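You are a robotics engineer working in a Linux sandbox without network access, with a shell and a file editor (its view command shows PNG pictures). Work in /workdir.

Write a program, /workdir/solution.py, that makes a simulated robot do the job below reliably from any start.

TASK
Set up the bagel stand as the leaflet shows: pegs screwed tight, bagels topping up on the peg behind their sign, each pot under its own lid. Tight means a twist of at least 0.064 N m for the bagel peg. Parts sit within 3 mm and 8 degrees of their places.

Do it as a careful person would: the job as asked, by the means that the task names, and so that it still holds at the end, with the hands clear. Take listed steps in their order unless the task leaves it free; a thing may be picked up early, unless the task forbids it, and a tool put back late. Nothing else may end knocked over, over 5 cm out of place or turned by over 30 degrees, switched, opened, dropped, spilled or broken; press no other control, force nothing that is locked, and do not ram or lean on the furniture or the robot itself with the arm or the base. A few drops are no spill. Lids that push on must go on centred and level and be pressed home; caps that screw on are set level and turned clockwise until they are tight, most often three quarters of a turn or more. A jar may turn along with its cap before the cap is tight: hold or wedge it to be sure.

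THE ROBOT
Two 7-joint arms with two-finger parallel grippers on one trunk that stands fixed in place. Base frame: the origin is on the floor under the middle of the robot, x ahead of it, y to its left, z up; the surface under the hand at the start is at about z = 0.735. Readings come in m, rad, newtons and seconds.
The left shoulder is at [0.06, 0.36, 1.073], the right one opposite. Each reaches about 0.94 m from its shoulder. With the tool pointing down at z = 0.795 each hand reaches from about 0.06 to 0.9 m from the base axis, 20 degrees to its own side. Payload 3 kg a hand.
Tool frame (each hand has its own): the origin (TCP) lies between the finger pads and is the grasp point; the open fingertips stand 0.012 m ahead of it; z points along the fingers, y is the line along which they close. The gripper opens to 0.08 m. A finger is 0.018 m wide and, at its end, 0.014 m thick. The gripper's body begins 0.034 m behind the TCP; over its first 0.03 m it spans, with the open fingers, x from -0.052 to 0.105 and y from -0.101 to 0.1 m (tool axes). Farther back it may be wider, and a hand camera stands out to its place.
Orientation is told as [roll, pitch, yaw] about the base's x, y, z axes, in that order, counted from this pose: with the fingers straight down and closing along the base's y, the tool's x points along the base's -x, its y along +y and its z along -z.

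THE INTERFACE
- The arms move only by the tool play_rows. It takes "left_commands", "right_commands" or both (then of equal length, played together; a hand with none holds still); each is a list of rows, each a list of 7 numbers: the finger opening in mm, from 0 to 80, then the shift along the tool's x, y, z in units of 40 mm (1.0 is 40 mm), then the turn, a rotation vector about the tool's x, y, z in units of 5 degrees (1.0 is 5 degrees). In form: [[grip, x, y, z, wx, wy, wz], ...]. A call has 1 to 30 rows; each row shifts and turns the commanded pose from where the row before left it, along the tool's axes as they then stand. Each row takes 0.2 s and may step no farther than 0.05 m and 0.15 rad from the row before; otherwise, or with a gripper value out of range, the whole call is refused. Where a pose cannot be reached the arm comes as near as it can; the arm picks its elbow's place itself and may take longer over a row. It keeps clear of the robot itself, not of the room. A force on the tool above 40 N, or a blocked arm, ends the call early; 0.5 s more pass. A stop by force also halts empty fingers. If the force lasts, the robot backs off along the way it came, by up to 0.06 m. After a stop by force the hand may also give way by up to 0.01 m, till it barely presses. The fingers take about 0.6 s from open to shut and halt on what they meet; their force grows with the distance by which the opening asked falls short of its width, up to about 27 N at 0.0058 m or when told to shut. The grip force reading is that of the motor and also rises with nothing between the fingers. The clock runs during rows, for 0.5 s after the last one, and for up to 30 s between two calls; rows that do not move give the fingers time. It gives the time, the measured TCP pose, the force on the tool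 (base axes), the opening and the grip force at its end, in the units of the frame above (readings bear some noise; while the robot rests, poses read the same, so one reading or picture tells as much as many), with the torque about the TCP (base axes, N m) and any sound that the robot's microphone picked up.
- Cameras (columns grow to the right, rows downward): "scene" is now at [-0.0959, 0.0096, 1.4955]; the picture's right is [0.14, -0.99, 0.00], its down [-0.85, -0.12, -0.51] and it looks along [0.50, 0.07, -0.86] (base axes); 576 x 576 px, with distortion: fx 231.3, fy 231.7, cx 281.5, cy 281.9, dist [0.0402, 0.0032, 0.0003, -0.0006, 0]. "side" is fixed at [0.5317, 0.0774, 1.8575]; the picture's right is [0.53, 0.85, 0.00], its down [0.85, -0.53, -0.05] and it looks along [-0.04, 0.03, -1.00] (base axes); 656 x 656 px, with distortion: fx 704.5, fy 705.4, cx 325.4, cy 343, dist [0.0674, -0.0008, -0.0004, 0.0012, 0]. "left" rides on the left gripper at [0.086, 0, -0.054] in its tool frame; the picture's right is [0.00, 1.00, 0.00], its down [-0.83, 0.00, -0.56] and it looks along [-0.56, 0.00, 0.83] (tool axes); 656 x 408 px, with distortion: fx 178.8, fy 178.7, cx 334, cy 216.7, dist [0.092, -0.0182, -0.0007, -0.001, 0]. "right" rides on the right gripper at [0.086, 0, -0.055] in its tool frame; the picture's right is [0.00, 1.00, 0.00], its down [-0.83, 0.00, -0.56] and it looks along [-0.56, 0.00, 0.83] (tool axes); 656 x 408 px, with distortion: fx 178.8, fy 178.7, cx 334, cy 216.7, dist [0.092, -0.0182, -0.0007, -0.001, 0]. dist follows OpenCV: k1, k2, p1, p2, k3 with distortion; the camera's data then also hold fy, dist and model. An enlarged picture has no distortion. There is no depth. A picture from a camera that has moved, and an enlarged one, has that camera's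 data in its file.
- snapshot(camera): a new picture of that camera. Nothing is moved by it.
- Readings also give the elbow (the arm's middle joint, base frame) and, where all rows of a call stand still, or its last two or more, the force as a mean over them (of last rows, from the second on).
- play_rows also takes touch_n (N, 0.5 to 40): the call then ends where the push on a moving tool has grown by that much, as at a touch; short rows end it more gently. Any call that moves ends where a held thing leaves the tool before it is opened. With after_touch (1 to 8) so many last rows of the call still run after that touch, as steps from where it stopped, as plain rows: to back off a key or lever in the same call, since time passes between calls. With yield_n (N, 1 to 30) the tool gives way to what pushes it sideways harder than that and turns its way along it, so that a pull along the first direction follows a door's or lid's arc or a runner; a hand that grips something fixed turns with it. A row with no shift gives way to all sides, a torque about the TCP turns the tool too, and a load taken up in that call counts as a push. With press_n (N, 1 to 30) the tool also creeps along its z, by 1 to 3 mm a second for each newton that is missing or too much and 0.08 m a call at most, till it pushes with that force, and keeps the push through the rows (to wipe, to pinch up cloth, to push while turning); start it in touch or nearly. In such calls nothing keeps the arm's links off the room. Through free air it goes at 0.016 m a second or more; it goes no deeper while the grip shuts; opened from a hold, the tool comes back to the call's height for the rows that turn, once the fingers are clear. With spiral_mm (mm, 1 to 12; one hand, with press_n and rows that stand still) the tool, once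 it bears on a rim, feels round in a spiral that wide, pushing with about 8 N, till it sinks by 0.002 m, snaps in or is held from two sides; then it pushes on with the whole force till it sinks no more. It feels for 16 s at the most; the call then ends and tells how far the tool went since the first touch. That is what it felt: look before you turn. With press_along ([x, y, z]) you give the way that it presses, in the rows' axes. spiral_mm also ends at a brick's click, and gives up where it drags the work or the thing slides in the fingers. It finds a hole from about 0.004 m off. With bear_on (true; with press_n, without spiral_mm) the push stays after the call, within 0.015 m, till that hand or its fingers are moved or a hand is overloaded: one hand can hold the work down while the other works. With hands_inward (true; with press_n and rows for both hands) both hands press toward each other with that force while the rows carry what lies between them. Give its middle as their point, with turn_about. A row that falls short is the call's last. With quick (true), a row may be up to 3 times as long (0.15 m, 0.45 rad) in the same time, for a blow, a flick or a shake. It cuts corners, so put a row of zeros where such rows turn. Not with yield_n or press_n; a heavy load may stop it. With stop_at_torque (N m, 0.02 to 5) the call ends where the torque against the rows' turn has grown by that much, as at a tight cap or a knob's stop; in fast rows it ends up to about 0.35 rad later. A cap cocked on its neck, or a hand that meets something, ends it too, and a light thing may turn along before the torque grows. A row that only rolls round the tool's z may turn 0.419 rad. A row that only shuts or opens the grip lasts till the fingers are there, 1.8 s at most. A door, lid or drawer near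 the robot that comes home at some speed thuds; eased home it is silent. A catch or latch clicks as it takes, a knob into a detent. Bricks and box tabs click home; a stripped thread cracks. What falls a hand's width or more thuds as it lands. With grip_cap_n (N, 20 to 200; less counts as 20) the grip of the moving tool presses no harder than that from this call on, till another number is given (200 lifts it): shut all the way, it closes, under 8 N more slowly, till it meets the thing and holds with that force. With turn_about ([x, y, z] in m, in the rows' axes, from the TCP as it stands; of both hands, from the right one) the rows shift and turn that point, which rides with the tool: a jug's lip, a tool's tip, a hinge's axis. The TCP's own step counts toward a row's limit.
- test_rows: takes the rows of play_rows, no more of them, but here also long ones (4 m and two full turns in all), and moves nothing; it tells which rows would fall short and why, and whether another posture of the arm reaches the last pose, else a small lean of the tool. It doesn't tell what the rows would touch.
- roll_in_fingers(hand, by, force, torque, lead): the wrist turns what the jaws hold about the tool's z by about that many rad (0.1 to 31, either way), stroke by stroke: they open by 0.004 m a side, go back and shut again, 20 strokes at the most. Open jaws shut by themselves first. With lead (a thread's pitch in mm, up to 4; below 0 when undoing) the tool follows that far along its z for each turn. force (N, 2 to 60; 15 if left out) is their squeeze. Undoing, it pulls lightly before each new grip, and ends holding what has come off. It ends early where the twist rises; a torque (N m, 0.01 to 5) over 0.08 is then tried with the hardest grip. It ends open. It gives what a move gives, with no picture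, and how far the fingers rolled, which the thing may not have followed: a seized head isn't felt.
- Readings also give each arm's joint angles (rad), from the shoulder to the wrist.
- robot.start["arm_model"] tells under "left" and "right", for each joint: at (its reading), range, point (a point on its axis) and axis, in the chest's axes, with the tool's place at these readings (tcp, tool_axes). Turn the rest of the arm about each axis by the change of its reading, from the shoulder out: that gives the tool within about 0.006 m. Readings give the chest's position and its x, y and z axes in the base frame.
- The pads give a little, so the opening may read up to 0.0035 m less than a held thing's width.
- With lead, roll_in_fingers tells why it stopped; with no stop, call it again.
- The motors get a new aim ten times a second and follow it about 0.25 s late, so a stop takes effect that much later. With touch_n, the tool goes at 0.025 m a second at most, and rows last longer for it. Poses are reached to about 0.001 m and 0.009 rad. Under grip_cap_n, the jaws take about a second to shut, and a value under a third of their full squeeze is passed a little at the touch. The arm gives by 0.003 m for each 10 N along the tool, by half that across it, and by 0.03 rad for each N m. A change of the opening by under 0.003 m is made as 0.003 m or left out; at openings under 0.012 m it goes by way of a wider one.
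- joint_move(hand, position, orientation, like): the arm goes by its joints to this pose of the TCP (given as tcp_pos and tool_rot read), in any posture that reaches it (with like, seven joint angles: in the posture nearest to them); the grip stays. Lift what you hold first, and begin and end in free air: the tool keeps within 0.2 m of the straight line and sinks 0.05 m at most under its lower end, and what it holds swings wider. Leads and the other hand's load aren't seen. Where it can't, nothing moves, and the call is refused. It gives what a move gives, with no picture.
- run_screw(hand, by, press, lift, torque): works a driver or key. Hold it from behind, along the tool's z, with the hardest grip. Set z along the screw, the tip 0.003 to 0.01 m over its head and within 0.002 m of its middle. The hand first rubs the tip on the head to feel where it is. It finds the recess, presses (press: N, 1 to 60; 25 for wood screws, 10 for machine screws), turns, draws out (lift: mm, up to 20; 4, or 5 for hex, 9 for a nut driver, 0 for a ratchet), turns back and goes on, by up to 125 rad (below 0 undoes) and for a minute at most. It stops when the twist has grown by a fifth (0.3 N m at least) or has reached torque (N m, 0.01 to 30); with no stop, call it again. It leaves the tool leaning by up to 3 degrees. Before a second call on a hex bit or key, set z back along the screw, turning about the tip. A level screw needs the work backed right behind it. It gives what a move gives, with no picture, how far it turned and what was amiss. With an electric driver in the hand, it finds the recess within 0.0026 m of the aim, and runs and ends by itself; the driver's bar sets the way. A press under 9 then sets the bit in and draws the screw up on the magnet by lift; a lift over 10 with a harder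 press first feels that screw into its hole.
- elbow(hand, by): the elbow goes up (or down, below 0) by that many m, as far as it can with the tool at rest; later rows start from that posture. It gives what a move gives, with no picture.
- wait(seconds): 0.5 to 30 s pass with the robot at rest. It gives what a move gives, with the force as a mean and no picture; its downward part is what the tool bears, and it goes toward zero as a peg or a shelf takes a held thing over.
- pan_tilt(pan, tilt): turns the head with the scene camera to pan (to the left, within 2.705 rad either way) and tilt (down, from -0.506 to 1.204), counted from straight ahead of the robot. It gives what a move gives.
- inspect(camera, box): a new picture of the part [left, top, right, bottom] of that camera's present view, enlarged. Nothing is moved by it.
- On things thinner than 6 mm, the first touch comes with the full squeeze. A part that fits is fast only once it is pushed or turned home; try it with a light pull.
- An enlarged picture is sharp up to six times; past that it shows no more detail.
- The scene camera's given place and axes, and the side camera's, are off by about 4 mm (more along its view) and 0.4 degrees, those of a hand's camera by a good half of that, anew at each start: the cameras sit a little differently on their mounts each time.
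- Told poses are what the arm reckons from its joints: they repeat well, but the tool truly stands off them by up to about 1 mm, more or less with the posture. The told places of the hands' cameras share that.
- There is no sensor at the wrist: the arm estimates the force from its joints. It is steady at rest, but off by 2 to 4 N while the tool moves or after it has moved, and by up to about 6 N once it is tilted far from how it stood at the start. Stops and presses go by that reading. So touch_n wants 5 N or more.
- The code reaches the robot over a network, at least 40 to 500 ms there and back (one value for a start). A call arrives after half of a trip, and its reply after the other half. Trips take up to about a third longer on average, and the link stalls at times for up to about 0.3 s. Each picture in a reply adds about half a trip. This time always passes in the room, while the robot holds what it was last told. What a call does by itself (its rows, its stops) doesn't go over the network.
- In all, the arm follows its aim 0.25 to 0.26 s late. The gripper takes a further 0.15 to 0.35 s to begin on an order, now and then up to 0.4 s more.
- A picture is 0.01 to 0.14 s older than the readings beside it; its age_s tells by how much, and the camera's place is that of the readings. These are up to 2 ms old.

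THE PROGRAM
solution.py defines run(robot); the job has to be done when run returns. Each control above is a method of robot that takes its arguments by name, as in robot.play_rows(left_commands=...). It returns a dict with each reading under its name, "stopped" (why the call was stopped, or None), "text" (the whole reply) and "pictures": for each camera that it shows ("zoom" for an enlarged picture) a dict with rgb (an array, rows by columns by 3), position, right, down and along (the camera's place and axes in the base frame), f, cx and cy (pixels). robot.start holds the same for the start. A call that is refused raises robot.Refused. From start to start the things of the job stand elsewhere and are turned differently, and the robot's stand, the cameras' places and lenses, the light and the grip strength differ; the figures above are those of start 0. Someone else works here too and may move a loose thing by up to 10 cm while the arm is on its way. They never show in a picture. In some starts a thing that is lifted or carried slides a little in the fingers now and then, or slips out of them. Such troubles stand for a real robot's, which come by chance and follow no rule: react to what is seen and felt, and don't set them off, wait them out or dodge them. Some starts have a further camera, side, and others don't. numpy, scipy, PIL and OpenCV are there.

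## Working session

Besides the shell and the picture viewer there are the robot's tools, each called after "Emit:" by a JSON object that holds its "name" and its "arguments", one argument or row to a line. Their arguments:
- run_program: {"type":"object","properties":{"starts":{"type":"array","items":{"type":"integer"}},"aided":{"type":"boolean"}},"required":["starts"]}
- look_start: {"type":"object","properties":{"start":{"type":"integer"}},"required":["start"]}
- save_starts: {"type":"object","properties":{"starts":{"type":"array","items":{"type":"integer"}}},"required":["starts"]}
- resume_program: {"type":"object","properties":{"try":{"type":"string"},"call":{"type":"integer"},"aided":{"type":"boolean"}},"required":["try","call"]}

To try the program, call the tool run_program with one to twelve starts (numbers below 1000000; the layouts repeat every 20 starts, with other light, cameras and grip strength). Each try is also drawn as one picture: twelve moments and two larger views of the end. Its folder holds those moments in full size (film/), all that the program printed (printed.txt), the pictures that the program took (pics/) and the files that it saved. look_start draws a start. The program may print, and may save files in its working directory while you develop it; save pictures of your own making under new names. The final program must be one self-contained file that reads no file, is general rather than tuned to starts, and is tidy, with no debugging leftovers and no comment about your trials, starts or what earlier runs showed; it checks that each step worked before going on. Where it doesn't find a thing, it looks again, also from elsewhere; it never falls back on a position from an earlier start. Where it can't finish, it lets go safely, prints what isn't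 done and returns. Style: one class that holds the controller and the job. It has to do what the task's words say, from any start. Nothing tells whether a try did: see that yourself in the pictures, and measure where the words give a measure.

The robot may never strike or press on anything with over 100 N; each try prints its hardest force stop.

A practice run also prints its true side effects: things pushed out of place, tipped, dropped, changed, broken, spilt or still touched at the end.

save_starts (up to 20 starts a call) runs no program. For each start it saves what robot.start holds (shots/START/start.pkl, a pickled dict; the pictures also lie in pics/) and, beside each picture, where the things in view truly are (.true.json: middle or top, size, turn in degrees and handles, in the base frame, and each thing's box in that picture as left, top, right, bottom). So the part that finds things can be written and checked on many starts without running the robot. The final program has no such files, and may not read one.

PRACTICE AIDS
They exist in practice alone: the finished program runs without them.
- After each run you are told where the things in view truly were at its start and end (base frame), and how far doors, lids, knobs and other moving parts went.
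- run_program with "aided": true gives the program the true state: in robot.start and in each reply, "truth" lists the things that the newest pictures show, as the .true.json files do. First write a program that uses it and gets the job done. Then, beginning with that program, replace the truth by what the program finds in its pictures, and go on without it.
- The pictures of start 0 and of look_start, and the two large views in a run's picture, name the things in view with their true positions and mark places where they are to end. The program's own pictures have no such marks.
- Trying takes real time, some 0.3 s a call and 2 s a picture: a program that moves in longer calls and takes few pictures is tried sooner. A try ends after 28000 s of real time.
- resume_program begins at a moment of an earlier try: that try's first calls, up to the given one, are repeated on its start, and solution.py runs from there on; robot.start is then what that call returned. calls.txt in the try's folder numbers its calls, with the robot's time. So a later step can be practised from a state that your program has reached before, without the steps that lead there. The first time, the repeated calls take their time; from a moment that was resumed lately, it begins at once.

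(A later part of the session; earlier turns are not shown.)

View /workdir/v/a.png

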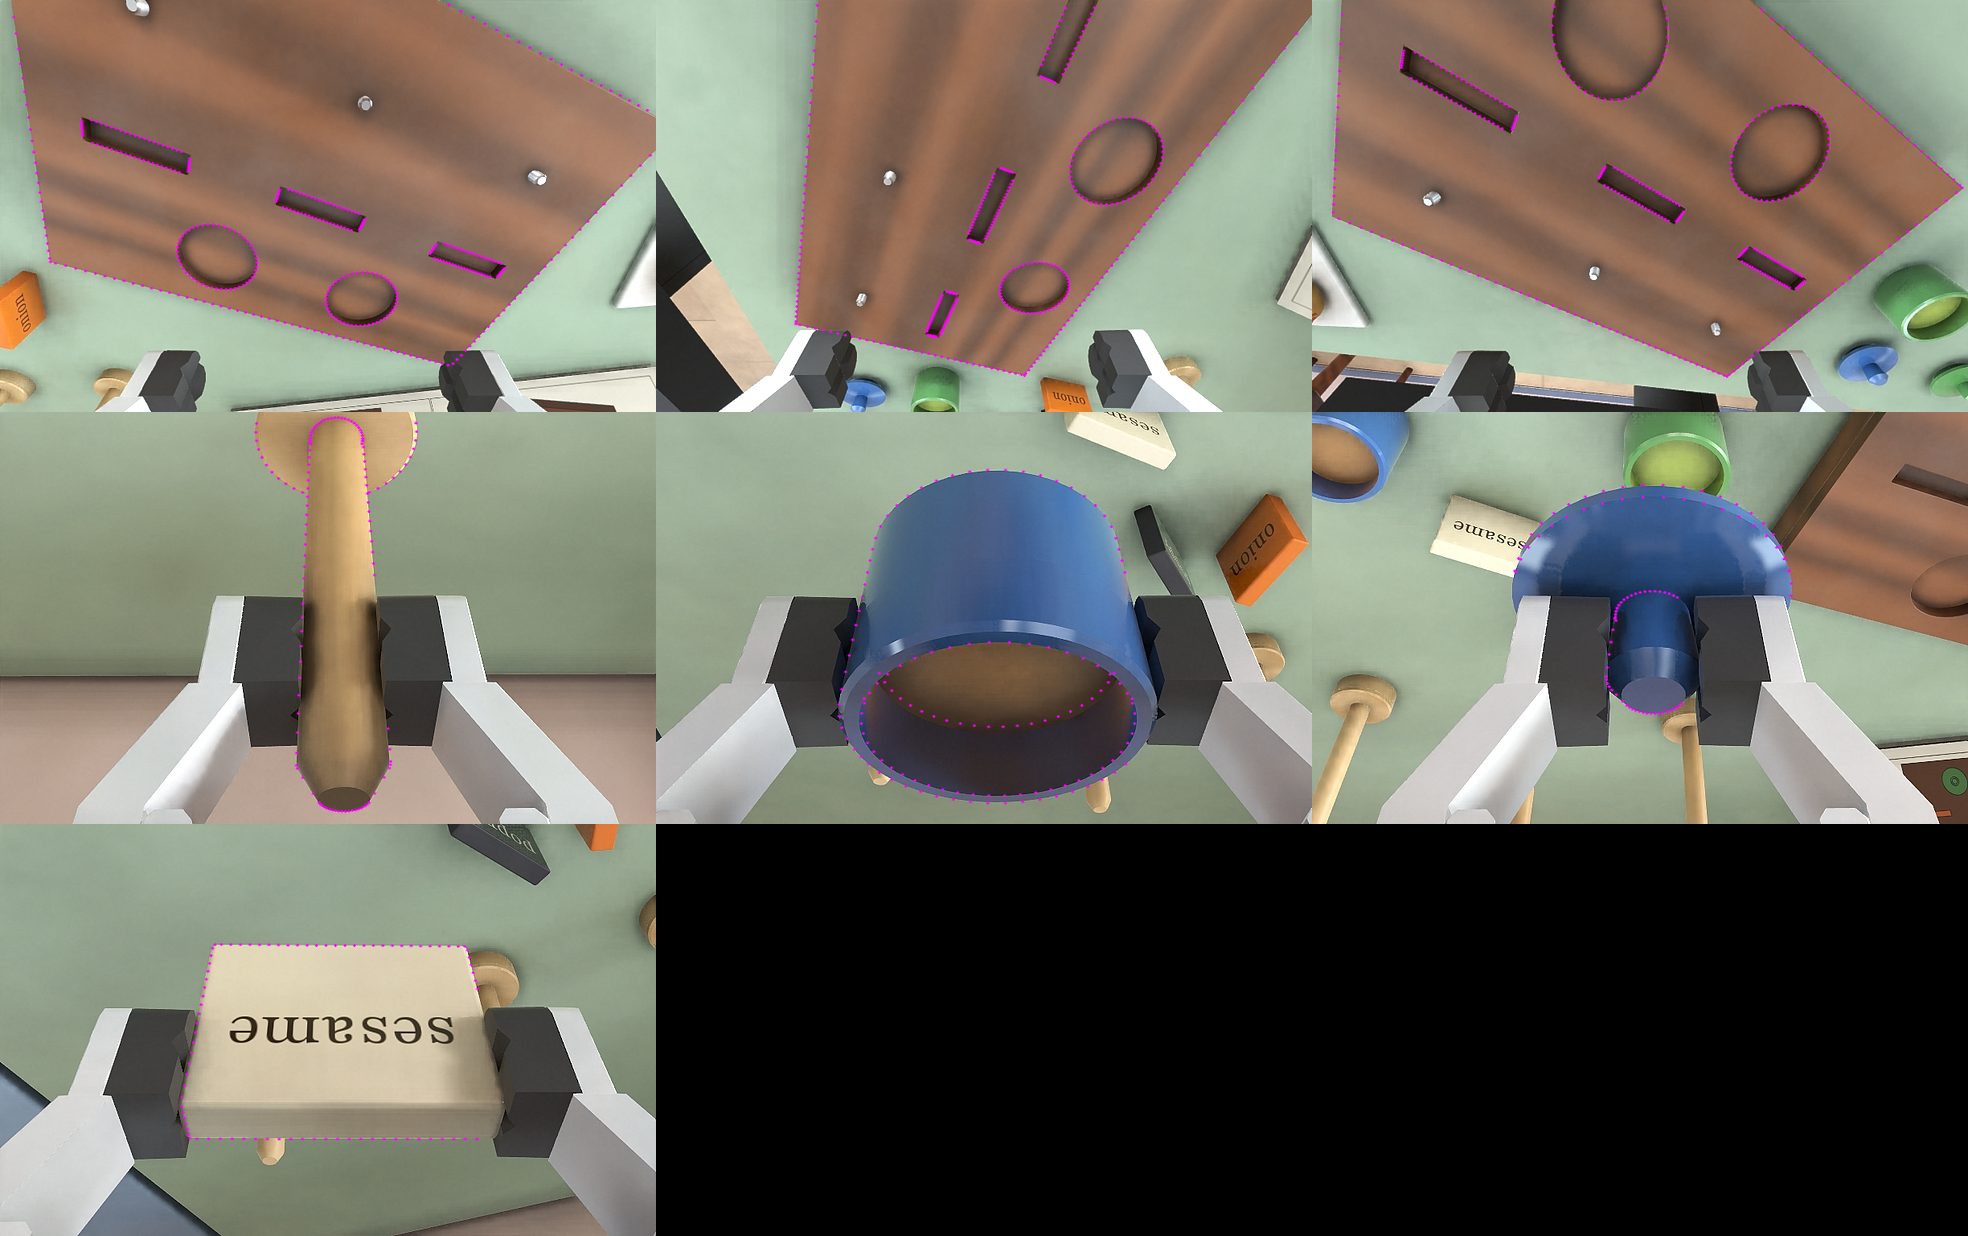

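```bash
cd /workdir && ls && cat dev/geo.py
```

```text
dev
mont.py
pics
runs
shots
solution.py
start0
v
"""Sets up the bagel stand: pegs, bagels, signs, pots and lids, in the leaflet's order."""
from types import SimpleNamespace as Record

import cv2
import numpy as np
from scipy.spatial import ConvexHull
from scipy.spatial.transform import Rotation

MM = 0.001
DEG = np.pi / 180
UP = np.array([0.0, 0.0, 1.0])
DOWN = np.diag([-1.0, 1.0, -1.0])  # the tool's axes at zero roll, pitch and yaw
TABLE = 0.735


# ---------------------------------------------------------------- poses

def spin(vector):
    return Rotation.from_rotvec(vector).as_matrix()


def spin_of(matrix):
    return Rotation.from_matrix(matrix).as_rotvec()


def frame(turn=np.eye(3), origin=(0, 0, 0)):
    pose = np.eye(4)
    pose[:3, :3], pose[:3, 3] = turn, origin
    return pose


def inverse(pose):
    return frame(pose[:3, :3].T, -pose[:3, :3].T @ pose[:3, 3])


def apply(pose, points):
    return np.asarray(points) @ pose[:3, :3].T + pose[:3, 3]


def shifted(pose, by):
    return frame(pose[:3, :3], pose[:3, 3] + by)


def upright(origin, yaw=0.0):
    return frame(spin(yaw * UP), origin)


def tool_pose(origin, yaw, tilt=0.0):
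    """Fingers down, closing along a level line; a tilt above zero lifts the camera's side."""
    return frame(spin(yaw * UP) @ DOWN @ spin([0, tilt, 0]), origin)


def yaw_of(pose):
    return np.arctan2(-pose[0, 1], pose[1, 1])


def wrap(angle):
    return (angle + np.pi) % (2 * np.pi) - np.pi


def length(vectors):
    return np.linalg.norm(vectors, axis=-1)


def unit(vectors):
    return vectors / np.maximum(length(vectors), 1e-12)[..., None]


# ---------------------------------------------------------------- shapes of the things

def make_shape(profile, colours, core=None, grain=3.0):
    """A body whose profile (mm) is swept round the z axis, or round a flat rectangle of half sides core."""
    points, paints = [np.array(profile[0], float)], []
    for index, (a, b) in enumerate(zip(profile, profile[1:])):
        count = int(np.ceil(length(np.subtract(b, a)) / grain))
        points += list(np.linspace(a, b, count + 1)[1:])
        paints += [colours.get(index, 0)] * count
    radius, height = np.array(points).T
    if core is None:
        angle = np.arange(48) * np.pi / 24
        outline = radius[:, None, None] * np.stack([np.cos(angle), np.sin(angle)], -1)
    else:
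        corners = np.array([[1, -1], [1, 1], [-1, 1], [-1, -1], [1, -1]], float)
        sides = 2 * (np.array(core) + radius.max())
        ring = np.vstack([np.linspace(corners[i], corners[i + 1], int(sides[(i + 1) % 2] / grain) + 1,
                                      endpoint=False) for i in range(4)])
        outline = (radius[:, None, None] + core) * ring
    rings = np.dstack([outline, np.broadcast_to(height[:, None], outline.shape[:2])]) * MM
    ahead = np.roll(rings, -1, 1)
    areas = np.cross(ahead[1:] - rings[:-1], rings[1:] - ahead[:-1]) / 2
    number = np.arange(areas[..., 0].size).reshape(areas.shape[:2])
    starts = np.vstack([rings[1:-1].reshape(-1, 3), rings[:-1].reshape(-1, 3)])
    ends = np.vstack([ahead[1:-1].reshape(-1, 3), rings[1:].reshape(-1, 3)])
    pairs = np.vstack([np.stack([number[:-1], number[1:]], -1).reshape(-1, 2),
                       np.stack([np.roll(number, 1, 1), number], -1).reshape(-1, 2)])
    normals = unit(areas.reshape(-1, 3))
    raster = np.zeros((int(height.max() * 4) + 80, int(radius.max() * 4) + 40), np.uint8)
    cv2.fillPoly(raster, [np.round(np.array(profile) * 4 + [0, 40]).astype(np.int32)], 1)
    field = cv2.distanceTransform(1 - raster, cv2.DIST_L2, 5) - cv2.distanceTransform(raster, cv2.DIST_L2, 5)
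    vertices = rings.reshape(-1, 3)
    spread = np.unique(np.round(vertices / (max(grain, 4) * MM)), axis=0, return_index=True)[1]
    return Record(core=core, height=height.max() * MM, field=field * MM / 4,
                  cloud=vertices[spread], hull=vertices[ConvexHull(vertices).vertices],
                  faces=(rings[:-1] + rings[1:] + ahead[:-1] + ahead[1:]).reshape(-1, 3) / 4,
                  areas=areas.reshape(-1, 3), paints=np.repeat(paints, rings.shape[1]),
                  edges=(starts + ends) / 2, runs=unit(ends - starts), pairs=pairs,
                  sharp=(normals[pairs[:, 0]] * normals[pairs[:, 1]]).sum(1) < 0.3)


def distance_to(thing, points):
    """Signed distance from points to a thing's surface; true up to 10 mm."""
    shape, local = thing.shape, apply(inverse(thing.pose), points) / MM
    if shape.core is None:
        radius = np.hypot(local[..., 0], local[..., 1])
    else:
        radius = (np.abs(local[..., :2]) - shape.core).max(-1)
    rows = np.clip(local[..., 2] * 4 + 40.5, 0, shape.field.shape[0] - 1).astype(int)
    columns = np.clip(radius * 4 + 0.5, 0, shape.field.shape[1] - 1).astype(int)
    return shape.field[rows, columns]


def make_slab(half_x, half_y, height, bevel, grain):
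    r = half_y
    profile = [(0, 0), (r - bevel, 0), (r, bevel), (r, height - bevel), (r - bevel, height), (0, height)]
    return make_shape(profile, {}, (half_x - half_y, 0), grain)


SHAPES = {
    "peg": make_shape([(0, 0), (20, 0), (20, 11.5), (18.5, 13), (6.5, 13), (6.5, 91.5), (3.5, 96), (0, 96)], {}),
    "bagel": make_shape([(20 + 10 * np.sin(a), 10 - 10 * np.cos(a)) for a in np.arange(26) * np.pi / 12], {}),
    "sign": make_slab(25, 5, 34, 0.5, 2),
    "pot": make_shape([(0, 0), (22.5, 0), (24, 1.5), (24, 33), (23, 34), (20.5, 34), (20.5, 22), (0, 22)],
                      {5: 2, 6: 1}),
    "lid": make_shape([(0, 0), (18, 0), (20, 4), (20, 6), (25, 6), (25, 9), (15, 11.5), (6.5, 12), (7.5, 24),
                       (5, 27), (0, 27)], {}),
    "board": make_slab(150, 100, 24, 0.5, 6),
}
```

```bash
cd /workdir && cat dev/vis.py && cat dev/t.py && cat dev/base0.py && cat dev/u.py
```

```text
STUDS = np.array([[-100, 57, 24], [0, 57, 24], [100, 57, 24]]) * MM
SLOTS = np.array([[-100, -5, 24], [0, -5, 24], [100, -5, 24]]) * MM
WELLS = np.array([[-50, -60, 24], [50, -60, 24]]) * MM


def make_rims():
    """Points on the rims of the board's slots and wells, and the way that each rim runs (anticlockwise)."""
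    corners = np.array([[1, -1, 0], [1, 1, 0], [-1, 1, 0], [-1, -1, 0], [1, -1, 0]]) * [25.75, 5.75, 0] * MM
    slot = np.vstack([np.linspace(a, b, 24 if i % 2 else 12)[2:-2] for i, (a, b) in enumerate(zip(corners, corners[1:]))])
    slot_runs = np.vstack([[unit(b - a)] * (20 if i % 2 else 8) for i, (a, b) in enumerate(zip(corners, corners[1:]))])
    angle = np.arange(48) * np.pi / 24
    well = np.stack([np.cos(angle), np.sin(angle), 0 * angle], -1)
    return (np.vstack([c + slot for c in SLOTS] + [c + 24.8 * MM * well for c in WELLS]),
            np.vstack([slot_runs] * 3 + [np.cross(UP, well)] * 2))


RIMS, RIM_RUNS = make_rims()


def hand_pieces(opening):
    """The hand as convex pieces in the tool's frame: the fingers first, then the body."""
    def piece(*layers):
        corners = np.array([(x, y, -h) for h, xs, ys in layers for x in xs for y in ys]) * MM
        return Record(corners=corners, planes=np.unique(ConvexHull(corners).equations.round(6), axis=0))

    pieces = []
    for side in (-1, 1):
        def span(inner, outer):
            return side * (opening / MM / 2 + inner), side * (opening / MM / 2 + outer)
        pieces += [piece((-12, (-7, 7), span(0, 14.5)), (-9, (-9, 9), span(0, 14.5)), (6.5, (-9, 9), span(0, 14.5))),
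                   piece((6.5, (-9, 9), span(7, 15)), (24, (-10.5, 10.5), span(16, 27))),
                   piece((23, (-10.5, 10.5), span(10, 27)), (35, (-10.5, 10.5), span(10, 27)))]
    return pieces + [
        piece((34, (-14, 14), (-96, 96)), (48, (-20, 20), (-102, 102)), (100, (-24, 24), (-102, 102))),
        piece((44, (-53, -27), (-21, 21)), (85, (-53, -27), (-21, 21))),
        piece((52, (97,), (-15, 15)), (62, (75,), (-15, 15)), (72, (111,), (-15, 15)), (86, (92,), (-15, 15))),
        piece((70, (82,), (-8, 8)), (81, (87,), (-8, 8)), (90, (28,), (-8, 8)), (101, (32,), (-8, 8))),
        piece((95, (-33, 33), (-33, 33)), (108, (-48, 48), (-90, 90)), (145, (-48, 48), (-90, 90)),
              (290, (-50, 50), (-50, 50)))]


def distance_to_pieces(pieces, points):
    """A lower bound of the distance from points to the nearest of some convex pieces."""
    return np.min([(points @ p.planes[:, :3].T + p.planes[:, 3]).max(-1) for p in pieces], axis=0)


# ---------------------------------------------------------------- pictures

def project(view, points):
    local = apply(inverse(view.pose), points)
    return view.centre + view.focal * local[..., :2] / np.maximum(local[..., 2:], 0.005)


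def on_level(view, pixels, height):
    rays = np.concatenate([(pixels - view.centre) / view.focal, np.ones_like(pixels[..., :1])], -1) @ view.pose[:3, :3].T
    return view.pose[:3, 3] + rays * (height - view.pose[2, 3]) / np.minimum(rays[..., 2:], -1e-3)


def in_picture(view, pixels, margin=0):
    return ((pixels >= margin) & (pixels <= np.array(view.image.shape[1::-1]) - 1 - margin)).all(-1)


def sample(image, pixels):
    grid = np.asarray(pixels, np.float32).reshape(-1, pixels.shape[-2], 2)
    values = cv2.remap(image, grid, None, cv2.INTER_LINEAR, borderMode=cv2.BORDER_CONSTANT)
    return values.reshape(pixels.shape[:-1] + image.shape[2:])


def hidden(view, points, thing, others):
    """Which points the thing itself, other things or the fingers hide from the camera."""
    steps = np.arange(2, 150, 2.0)[:, None] * MM
    rays = points[:, None] + steps * unit(view.pose[:3, 3] - points)[:, None]
    blocked = (distance_to(thing, rays) < -0.6 * MM).any(1)
    for other in others:
        if other is not thing:
            blocked |= (distance_to(other, rays) < (-0.6 if other.kind == "board" else 1.2) * MM).any(1)
    if view.fingers:
        blocked |= (distance_to_pieces(view.fingers, apply(inverse(view.tool), rays)) < 1.2 * MM).any(1)
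    return blocked


def visible_edges(view, thing, others):
    """Points on a thing's outline and creases (own frame), their directions, and which are dark on their left."""
    shape = thing.shape
    eye = apply(inverse(thing.pose), view.pose[:3, 3])
    facing = (((eye - shape.faces) * shape.areas).sum(1) > 0)[shape.pairs]
    chosen = (facing[:, 0] != facing[:, 1]) | (facing.all(1) & shape.sharp)
    points, runs, rim = shape.edges[chosen], shape.runs[chosen], np.zeros(chosen.sum(), bool)
    if thing.kind == "board":
        points, runs, rim = np.vstack([points, RIMS]), np.vstack([runs, RIM_RUNS]), np.r_[rim, [True] * len(RIMS)]
    placed = apply(thing.pose, points)
    seen = in_picture(view, project(view, placed), 4)
    seen[seen] = ~hidden(view, placed[seen], thing, others)
    return points[seen], runs[seen], rim[seen]


def edge_offsets(view, points, runs, rim, reach):
    """How far off each point the picture's edge lies (m, across the sight), and how that varies with the point."""
    eye = view.pose[:3, 3]
    pixels = project(view, points)
    along = unit(project(view, points + 0.1 * MM * runs) - pixels)
    across = np.stack([-along[:, 1], along[:, 0]], -1)
    slope = np.stack([((project(view, points + 0.1 * MM * axis) - pixels) * across).sum(1) for axis in np.eye(3)], -1)
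    scale = np.maximum(length(slope) / (0.1 * MM), 1.0)
    width = np.maximum(reach * scale, 2.0)
    count = int(min(np.ceil(1.5 * width.max()), 60)) + 1
    steps = np.arange(-count, count + 1.0)
    line = pixels[:, None] + steps[:, None] * across[:, None]
    profile = sum(sample(view.image, line + k * along[:, None]) for k in (-1.5, 0, 1.5)) / 3
    change = profile[:, 2:] - profile[:, :-2]
    strength = np.where(rim[:, None], np.maximum(change.sum(-1), 0) / 3 ** 0.5, length(change))
    strength *= in_picture(view, line[:, 1:-1], 3)
    before, here, after = strength[:, :-2], strength[:, 1:-1], strength[:, 2:]
    merit = np.sqrt(here) * ((here > before) & (here >= after)) * np.exp(-0.5 * (steps[2:-2] / width[:, None]) ** 2)
    best = (np.arange(len(points)), merit.argmax(1))
    bend = np.minimum(before[best] - 2 * here[best] + after[best], -1e-6)
    offset = steps[2:-2][best[1]] + np.clip((before[best] - after[best]) / (2 * bend), -0.5, 0.5)
    trust = np.clip(here[best] / 0.12 - 0.2, 0, 1) * (merit[best] > 0)
    return offset / scale, unit(slope), trust, scale


def fit_edges(views, thing, others, shift, turn, reach=4 * MM, near=None, mount=None):
    """Moves a thing till its edges lie on those in the pictures; returns the share of them that do.

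    shift and turn are the doubts about its pose along and about the base's axes. Edges close to the point
    near count most. With mount, the doubts about the camera's place on the hand, that is corrected too.
    """
    doubts = np.r_[shift, turn, mount if mount is not None else []] + 1e-7
    moved, share = np.zeros(len(doubts)), 0.0
    for stage, span in enumerate(np.r_[np.geomspace(reach, 0.5 * MM, 7), 0.5 * MM]):
        middle = apply(thing.pose, thing.shape.height / 2 * UP)
        if stage % 3 == 0:
            edges = [visible_edges(view, thing, others) for view in views]
        slopes, offsets, weights, grains = [], [], [], []
        for view, (points, runs, rim) in zip(views, edges):
            if not len(points):
                continue
            points, runs = apply(thing.pose, points), runs @ thing.pose[:3, :3].T
            offset, normal, trust, scale = edge_offsets(view, points, runs, rim, span)
            slope = [normal, np.cross(points - middle, normal)]
            if mount is not None:
                slope += [-normal @ view.tool[:3, :3], -np.cross(points - view.pose[:3, 3], normal) @ view.tool[:3, :3]]
            grain = 0.15 * MM + 0.5 / scale
            closeness = 1.0 if near is None else 1 / (1 + (length(points - near) / 0.06) ** 2)
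            slopes.append(np.hstack(slope))
            offsets.append(offset)
            weights.append(trust * closeness / (4 * grain ** 2))
            grains.append(grain)
        if sum(map(len, offsets)) < 12:
            return 0.0
        slopes, offsets, weights, grains = map(np.concatenate, (slopes, offsets, weights, grains))
        step = np.zeros(len(doubts))
        for _ in range(6):
            robust = weights / (1 + ((offsets - slopes @ step) / (grains + span / 3)) ** 2) ** 2
            step = np.linalg.solve(slopes.T * robust @ slopes + np.diag(doubts ** -2),
                                   slopes.T * robust @ offsets - moved / doubts ** 2)
        moved += step
        thing.pose = frame(spin(step[3:6]), middle + step[:3]) @ shifted(thing.pose, -middle)
        if mount is not None:
            for view in views:
                local = inverse(view.tool) @ view.pose
                view.pose = view.tool @ frame(spin(step[9:]) @ local[:3, :3], local[:3, 3] + step[6:9])
        share = np.mean((np.abs(offsets - slopes @ step) < 1.5 * grains) & (weights > 0))
    return share
import sys, json, pickle, glob, re
sys.path.insert(0,'/workdir/dev')
exec(open('/workdir/dev/geo.py').read()); exec(open('/workdir/dev/vis.py').read())
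def mkview(f,tool=None,opening=None):
    c=json.load(open(f.replace('.png','.json')))
    rgb=cv2.imread(f)[...,::-1].copy()
    if 'dist' in c:
        K=np.array([[c['f'],0,c['cx']],[0,c['fy'],c['cy']],[0,0,1]]); K2=K.copy(); K2[1,1]=c['f']
        rgb=cv2.undistort(rgb,K,np.array(c['dist'],float),None,K2)
    Rm=Rotation.from_matrix(np.array([c['right'],c['down'],c['along']]).T).as_matrix()
    v=Record(rgb=rgb,image=np.log(cv2.GaussianBlur(rgb.astype(np.float32),(0,0),0.8)+12),pose=frame(Rm,c['position']),focal=c['f'],centre=np.array([c['cx'],c['cy']]),fingers=None,tool=None)
    if tool is not None: v.tool=tool; v.fingers=hand_pieces(opening)[:7]
    return v
def mount_of(run,hand):
    c=json.load(open(f'{run}/pics/000_{hand}.json')); return c
def thing(kind,pose): return Record(kind=kind,shape=SHAPES[kind],pose=pose)
def draw(v,things,others=(),scale=1):
    im=cv2.resize(v.rgb,None,fx=scale,fy=scale,interpolation=cv2.INTER_CUBIC)
    for t in things:
        p,r,rim=visible_edges(v,t,others)
        for u in project(v,apply(t.pose,p)):
            cv2.circle(im,tuple(np.round(((u+0.5)*scale-0.5)*8).astype(int)),6,(255,0,255),-1,cv2.LINE_AA,3)
    return im
def save(f,im): cv2.imwrite(f,np.ascontiguousarray(im[...,::-1]))
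NOM=frame(Rotation.from_matrix(np.array([[0,1,0],[-0.8263,0,-0.5633],[-0.5633,0,0.8263]]).T).as_matrix(),[0.0857,0,-0.0546])
def handview(f,opening):
    v=mkview(f); v.tool=v.pose@inverse(NOM); v.fingers=hand_pieces(opening)[:7]; return v
import numpy as np, cv2, pickle, json, time
from scipy.spatial.transform import Rotation as Rot
R0=np.diag([-1.,1.,-1.])
def rot_of(rpy): return Rot.from_euler('xyz',rpy).as_matrix()@R0
def rpy_of(R): return Rot.from_matrix(R@R0).as_euler('xyz')
def down(yaw=0,tilt=0):
    return Rot.from_euler('z',yaw,degrees=True).as_matrix()@R0@Rot.from_euler('y',tilt,degrees=True).as_matrix()
class B:
    def __init__(s,robot):
        s.r=robot; s.last=robot.start; s.grip={h:robot.start[h+'_gripper_width']*1000 for h in('left','right')}
    def call(s,name,**k):
        r=getattr(s.r,name)(**k)
        if 'left_tcp_pos' in r: s.last=r
        return r
    def pose(s,h): return np.array(s.last[h+'_tcp_pos']),rot_of(s.last[h+'_tool_rot'])
    def rows(s,h,p1,R1,grip=None,step=0.04,turn=0.14,n=None,start=None):
        p0,Ra=start or s.pose(h)
        if grip is not None: s.grip[h]=grip
        w=Rot.from_matrix(Ra.T@R1).as_rotvec()
        n=n or int(max(1,np.ceil(np.linalg.norm(p1-p0)/step),np.ceil(np.linalg.norm(w)/turn)))
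        out=[]
        for i in range(n):
            Ri=Ra@Rot.from_rotvec(w*i/n).as_matrix()
            d=Ri.T@(np.array(p1)-p0)/n
            out.append([float(min(80,s.grip[h]))]+list(map(float,d/0.04))+list(map(float,np.degrees(w/n)/5)))
        return out
    def go(s,h,p,R,grip=None,step=0.04,turn=0.14,show=False,**k):
        rows=s.rows(h,np.array(p,float),R,grip,step,turn)
        while rows:
            r=s.call('play_rows',**{h+'_commands':rows[:30]},**k); rows=rows[30:]
            if r['stopped']: print('STOP',r['stopped']); break
        pp,RR=s.pose(h)
        print(h,'t',r['time'],'err',((pp-p)*1000).round(1),np.degrees(Rot.from_matrix(RR@R.T).as_rotvec()).round(2),'F',r[h+'_force'],'w',r[h+'_gripper_width'],r[h+'_gripper_force'],'q',r[h+'_joint angles'],list(r['pictures']))
        if show: print(r['text'])
        return r
    def zoom_at(s,cam,P,half):
        c=s.cam(cam); d=np.array(P)-c['position']
        x,y,z=d@c['right'],d@c['down'],d@c['along']
        x/=z;y/=z;r2=x*x+y*y;k=1+c['dist'][0]*r2+c['dist'][1]*r2*r2
        u,v=c['f']*x*k+c['cx'],c['fy']*y*k+c['cy']
        H,W=c['rgb'].shape[:2]
        hv=half*H/W
        u=np.clip(u,half,W-half);v=np.clip(v,hv,H-hv)
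        return s.call('inspect',camera=cam,box=[int(u-half),int(v-hv),int(u+half),int(v+hv)])['pictures']['zoom']
    def cam(s,cam):
        c=dict(s.r.start['pictures'][cam])
        if cam in('left','right'):
            p0,Ra=np.array(s.r.start[cam+'_tcp_pos']),rot_of(s.r.start[cam+'_tool_rot'])
            p,R=s.pose(cam); M=R@Ra.T
            c['position']=p+M@(c['position']-p0)
            for k in('right','down','along'): c[k]=M@c[k]
        return c
    def brief(s,r,h):
        keep=[l for l in r['text'].split('\n') if not l.startswith(('chest','head','left_' if h=='right' else 'right_',h+'_elbow',h+'_joint',h+' joints'))]
        print('   >>',r['stopped'],'|',' ; '.join(keep))
    def fine(s,h,p,R):
        for i in range(3):
            s.go(h,p,R,step=0.02)
            if np.linalg.norm(s.pose(h)[0]-p)<0.0004: break
import numpy as np, cv2, json
def load(f):
    c=json.load(open(f.replace('.png','.json')))
    for k in('position','right','down','along'): c[k]=np.array(c[k],float)
    c['rgb']=cv2.imread(f)[...,::-1].copy(); return c
def ray(c,u,v):
    x=(u-c['cx'])/c['f']; y=(v-c['cy'])/c.get('fy',c['f'])
    if 'dist' in c:
        x,y=cv2.undistortPoints(np.array([[[x,y]]]),np.eye(3),np.array(c['dist'],float))[0,0]
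    return x*c['right']+y*c['down']+c['along']
def hit(c,u,v,axis,val):
    d=ray(c,u,v); return c['position']+d*(val-c['position'][axis])/d[axis]
def proj(c,P):
    d=np.asarray(P)-c['position']; x=d@c['right']/(d@c['along']); y=d@c['down']/(d@c['along'])
    if 'dist' in c:
        k1,k2,p1,p2,_=c['dist']; r=x*x+y*y; k=1+k1*r+k2*r*r
        x,y=x*k+2*p1*x*y+p2*(r+2*x*x),y*k+p1*(r+2*y*y)+2*p2*x*y
    return np.stack([c['f']*x+c['cx'],c.get('fy',c['f'])*y+c['cy']],-1)
def plane(c,o,ex,ey,xr,yr,res):
    xs=np.arange(xr[0],xr[1],res); ys=np.arange(yr[1],yr[0],-res)
    P=np.array(o)+xs[None,:,None]*np.array(ex)+ys[:,None,None]*np.array(ey)
    uv=proj(c,P).astype(np.float32)
    return cv2.remap(c['rgb'],uv[...,0],uv[...,1],cv2.INTER_LINEAR)
def grid(im,xr,yr,res,step=0.01):
    im=im.copy(); o=im.copy()
    for k in range(int(np.ceil(xr[0]/step)),int(xr[1]/step)+1):
        u=int(round((k*step-xr[0])/res)); cv2.line(o,(u,0),(u,im.shape[0]),(255,255,0) if k else (255,0,0),1); cv2.putText(im,str(int(round(k*step*1000))),(u+1,10),0,0.33,(255,0,0),1)
    for k in range(int(np.ceil(yr[0]/step)),int(yr[1]/step)+1):
        v=int(round((yr[1]-k*step)/res)); cv2.line(o,(0,v),(im.shape[1],v),(255,255,0) if k else (255,0,0),1); cv2.putText(im,str(int(round(k*step*1000))),(0,v-2),0,0.33,(255,0,0),1)
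    return cv2.addWeighted(im,0.7,o,0.3,0)
def save(f,im): cv2.imwrite(f,np.ascontiguousarray(im[...,::-1]))
```

```bash
cd /workdir && ls runs runs/006_start20 runs/006_start20/pics runs/003_start7/pics shots/0 shots/0/pics start0/pics; cat shots/0/pics/000_scene.true.json | head -c 2500
```

```text
runs:
002_start13
003_start7
004_start7
005_start7
006_start20
006_start21
006_start22
006_start23
006_start24
006_start25
006_start26
006_start28
006_start29
006_start30
006_start31
006_start32

runs/003_start7/pics:
000_left.json
000_left.png
000_right.json
000_right.png
000_scene.json
000_scene.png
000_side.json
000_side.png
004_zoom.json
004_zoom.png
005_zoom.json
005_zoom.png
006_zoom.json
006_zoom.png
007_zoom.json
007_zoom.png
014_left.json
014_left.png
015_zoom.json
015_zoom.png
016_zoom.json
016_zoom.png
019_zoom.json
019_zoom.png
020_zoom.json
020_zoom.png
023_zoom.json
023_zoom.png
024_right.json
024_right.png

runs/006_start20:
calls.txt
film
film.png
pics
printed.txt
solution.py
start.pkl

runs/006_start20/pics:
000_left.json
000_left.png
000_right.json
000_right.png
000_scene.json
000_scene.png
000_side.json
000_side.png
002_zoom.json
002_zoom.png
003_zoom.json
003_zoom.png
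004_zoom.json
004_zoom.png
007_zoom.json
007_zoom.png
008_zoom.json
008_zoom.png
012_right.json
012_right.png

shots/0:
pics
start.pkl

shots/0/pics:
000_left.json
000_left.png
000_left.true.json
000_right.json
000_right.png
000_right.true.json
000_scene.json
000_scene.png
000_scene.true.json
000_side.json
000_side.png
000_side.true.json

start0/pics:
000_left.json
000_left.png
000_right.json
000_right.png
000_scene.json
000_scene.png
000_side.json
000_side.png
{"time_s": 0.0, "things": [{"name": "bagel board", "centre": [0.48, 0.133, 0.751], "size": [0.3, 0.2, 0.033], "yaw": -168.0, "tilt": 0, "foot_top_z": [0.735, 0.768], "box": [248, 220, 302, 284]}, {"name": "sesame bagel", "centre": [0.46, 0.448, 0.752], "size": [0.06, 0.06, 0.02], "yaw": -89.0, "tilt": 0, "foot_top_z": [0.742, 0.762], "box": [190, 238, 205, 251]}, {"name": "sesame bagel", "centre": [0.371, 0.535, 0.752], "size": [0.06, 0.06, 0.02], "yaw": -19.0, "tilt": 0, "foot_top_z": [0.742, 0.762], "box": [160, 253, 177, 266]}, {"name": "sesame bagel", "centre": [0.561, 0.359, 0.752], "size": [0.06, 0.06, 0.02], "yaw": -133.0, "tilt": 0, "foot_top_z": [0.742, 0.762], "box": [218, 223, 232, 235]}, {"name": "sesame sign", "centre": [0.603, -0.109, 0.752], "size": [0.05, 0.01, 0.034], "yaw": -103.0, "tilt": 0, "foot_top_z": [0.735, 0.769], "box": [327, 228, 340, 238]}, {"name": "poppy bagel", "centre": [0.547, 0.538, 0.752], "size": [0.06, 0.06, 0.02], "yaw": -64.0, "tilt": 0, "foot_top_z": [0.742, 0.762], "box": [176, 220, 191, 233]}, {"name": "poppy bagel", "centre": [0.372, 0.447, 0.752], "size": [0.06, 0.06, 0.02], "yaw": 6.0, "tilt": 0, "foot_top_z": [0.742, 0.762], "box": [183, 255, 199, 269]}, {"name": "poppy bagel", "centre": [0.462, 0.36, 0.752], "size": [0.06, 0.06, 0.02], "yaw": 76.0, "tilt": 0, "foot_top_z":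 [0.742, 0.762], "box": [210, 240, 226, 253]}, {"name": "poppy sign", "centre": [0.563, -0.176, 0.752], "size": [0.05, 0.01, 0.034], "yaw": -112.0, "tilt": 0, "foot_top_z": [0.735, 0.769], "box": [343, 236, 357, 248]}, {"name": "onion bagel", "centre": [0.374, 0.359, 0.752], "size": [0.06, 0.06, 0.02], "yaw": -39.0, "tilt": 0, "foot_top_z": [0.742, 0.762], "box": [204, 258, 220, 271]}, {"name": "onion bagel", "centre": [0.459, 0.536, 0.752], "size": [0.06, 0.06, 0.02], "yaw": 31.0, "tilt": 0, "foot_top_z": [0.742, 0.762], "box": [169, 236, 184, 249]}, {"name": "onion bagel", "centre": [0.548, 0.45, 0.752], "size": [0.06, 0.06, 0.02], "yaw": 101.0, "tilt": 0, "foot_top_z": [0.742, 0.762], "box": [196, 223, 211, 235]}, {"name": "onion sign", "centre": [0.61, -0.036, 0.752], "size": [0.05, 0.01, 0.034], "yaw": -84.0, "tilt": 0, "foot_top_z": [0.735, 0.769], "box": [310, 226, 323, 233]}, {"name": "blue spread pot", "centre": [0.464, -0.144, 0.752], "size": [0.048, 0.048, 0.034], "yaw": -98.0, "tilt": 0, "foot_top_z": [0.735, 0.769], "box": [334, 253, 349, 268]}, {"name": "blue pot lid", "centre": [0.349, -0.096, 0.748], "size": [0.05, 0.05, 0.02
```

View /workdir/start0/pics/000_side.png

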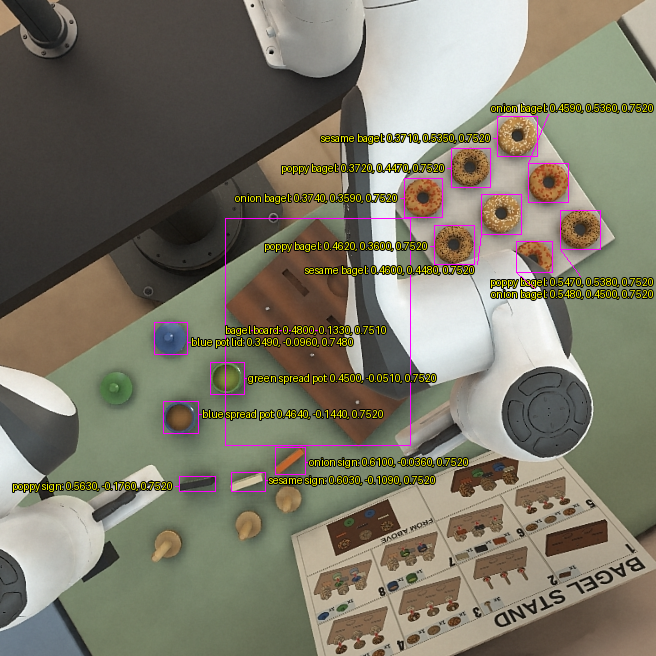

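```bash
cd /workdir && cat mont.py && python mont.py v/m1.png 3 576 runs/006_start20/pics/002_zoom.png runs/006_start20/pics/003_zoom.png runs/006_start20/pics/004_zoom.png runs/006_start25/pics/002_zoom.png runs/006_start25/pics/003_zoom.png runs/006_start25/pics/004_zoom.png; cat runs/006_start20/solution.py | tail -50
```

```text
import sys, cv2, numpy as np
# usage: mont.py out cols size files...
out,cols,size=sys.argv[1],int(sys.argv[2]),int(sys.argv[3])
ims=[]
for f in sys.argv[4:]:
    im=cv2.imread(f); s=size/max(im.shape[:2])
    im=cv2.resize(im,None,fx=s,fy=s,interpolation=cv2.INTER_AREA if s<1 else cv2.INTER_CUBIC)
    cv2.putText(im,f.split('/')[-1][:-4],(3,14),0,0.5,(0,0,255),1)
    ims.append(im)
H=max(i.shape[0] for i in ims); W=max(i.shape[1] for i in ims)
rows=(len(ims)+cols-1)//cols
M=np.zeros((rows*H,cols*W,3),np.uint8)
for k,im in enumerate(ims):
    M[k//cols*H:k//cols*H+im.shape[0],k%cols*W:k%cols*W+im.shape[1]]=im
cv2.imwrite(out,M)
            p,R=s.pose(cam); M=R@Ra.T
            c['position']=p+M@(c['position']-p0)
            for k in('right','down','along'): c[k]=M@c[k]
        return c
    def brief(s,r,h):
        keep=[l for l in r['text'].split('\n') if not l.startswith(('chest','head','left_' if h=='right' else 'right_',h+'_elbow',h+'_joint',h+' joints'))]
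        print('   >>',r['stopped'],'|',' ; '.join(keep))
    def fine(s,h,p,R):
        for i in range(3):
            s.go(h,p,R,step=0.02)
            if np.linalg.norm(s.pose(h)[0]-p)<0.0004: break
def run(robot):
    b=B(robot)
    T={t['name']:t for t in robot.start['truth']}
    pickle.dump({k:v for k,v in robot.start.items() if k!='pictures'},open('start.pkl','wb'))
    def both(pl,pr):
        n=int(max(np.linalg.norm(b.pose('left')[0]-pl),np.linalg.norm(b.pose('right')[0]-pr))/0.045)+1
        return b.call('play_rows',left_commands=b.rows('left',np.array(pl),down(0),n=n),right_commands=b.rows('right',np.array(pr),down(0),n=n))
    both([0.3,0.68,1.2],[0.3,-0.58,1.15])
    O=np.array(T['bagel board']['centre'])
    b.zoom_at('scene',O+[0,0,0],130)
    b.zoom_at('scene',O+[0.04,-0.29,0],70)
    b.zoom_at('scene',O+[0.15,0,0.05],70)
    b.go('left',[O[0]-0.05,O[1]+0.33,0.95],down(0))
    b.zoom_at('left',O+[0,0.33,0],230)
    p,R=b.pose('left')
    b.zoom_at('left',p,110)
    b.go('left',[0.3,0.68,1.2],down(0))
    b.go('right',[O[0]+0.02,O[1]-0.3,0.95],down(0))
    b.call('snapshot',camera='right')
    h='right'
    t=T['blue spread pot']; p=np.array(t['centre'][:2]+[0.766])
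    def tell(tag):
        r=b.last; tt={t['name']:t for t in r['truth']}.get('blue spread pot')
        if tt: print('REL',tag,r['time'],((np.array(tt['centre'])-b.pose(h)[0])*1000).round(0),tt['tilt'],tt['yaw'],r['right_gripper_width'],r['right_gripper_force'],r['stopped'],r.get('sound'))
        return tt
    b.go(h,[p[0],p[1],0.93],down(0))
    tt=tell('over')
    p=np.array(tt['centre'][:2]+[0.766])
    for k in range(3):
        b.go(h,[p[0],p[1],0.86],down(0),grip=58)
        b.go(h,p,down(0),step=0.03)
        b.call('play_rows',right_commands=[[0,0,0,0,0,0,0]]); b.grip[h]=0
        tell('shut')
        for q in ([p[0],p[1],0.82],[p[0],p[1],0.9],[p[0]-0.05,p[1]+0.2,0.9],[p[0],p[1],0.9],p+[0,0,0.001]):
            r=b.go(h,q,down(0)); tell('move')
            if r['stopped']:
                b.brief(r,h); b.call('wait',seconds=1); b.call('snapshot',camera='right'); tell('lost'); return
        b.call('play_rows',right_commands=[[58,0,0,0,0,0,0]]); b.grip[h]=58
        tt=tell('open'); p=np.array(tt['centre'][:2]+[0.766])
```

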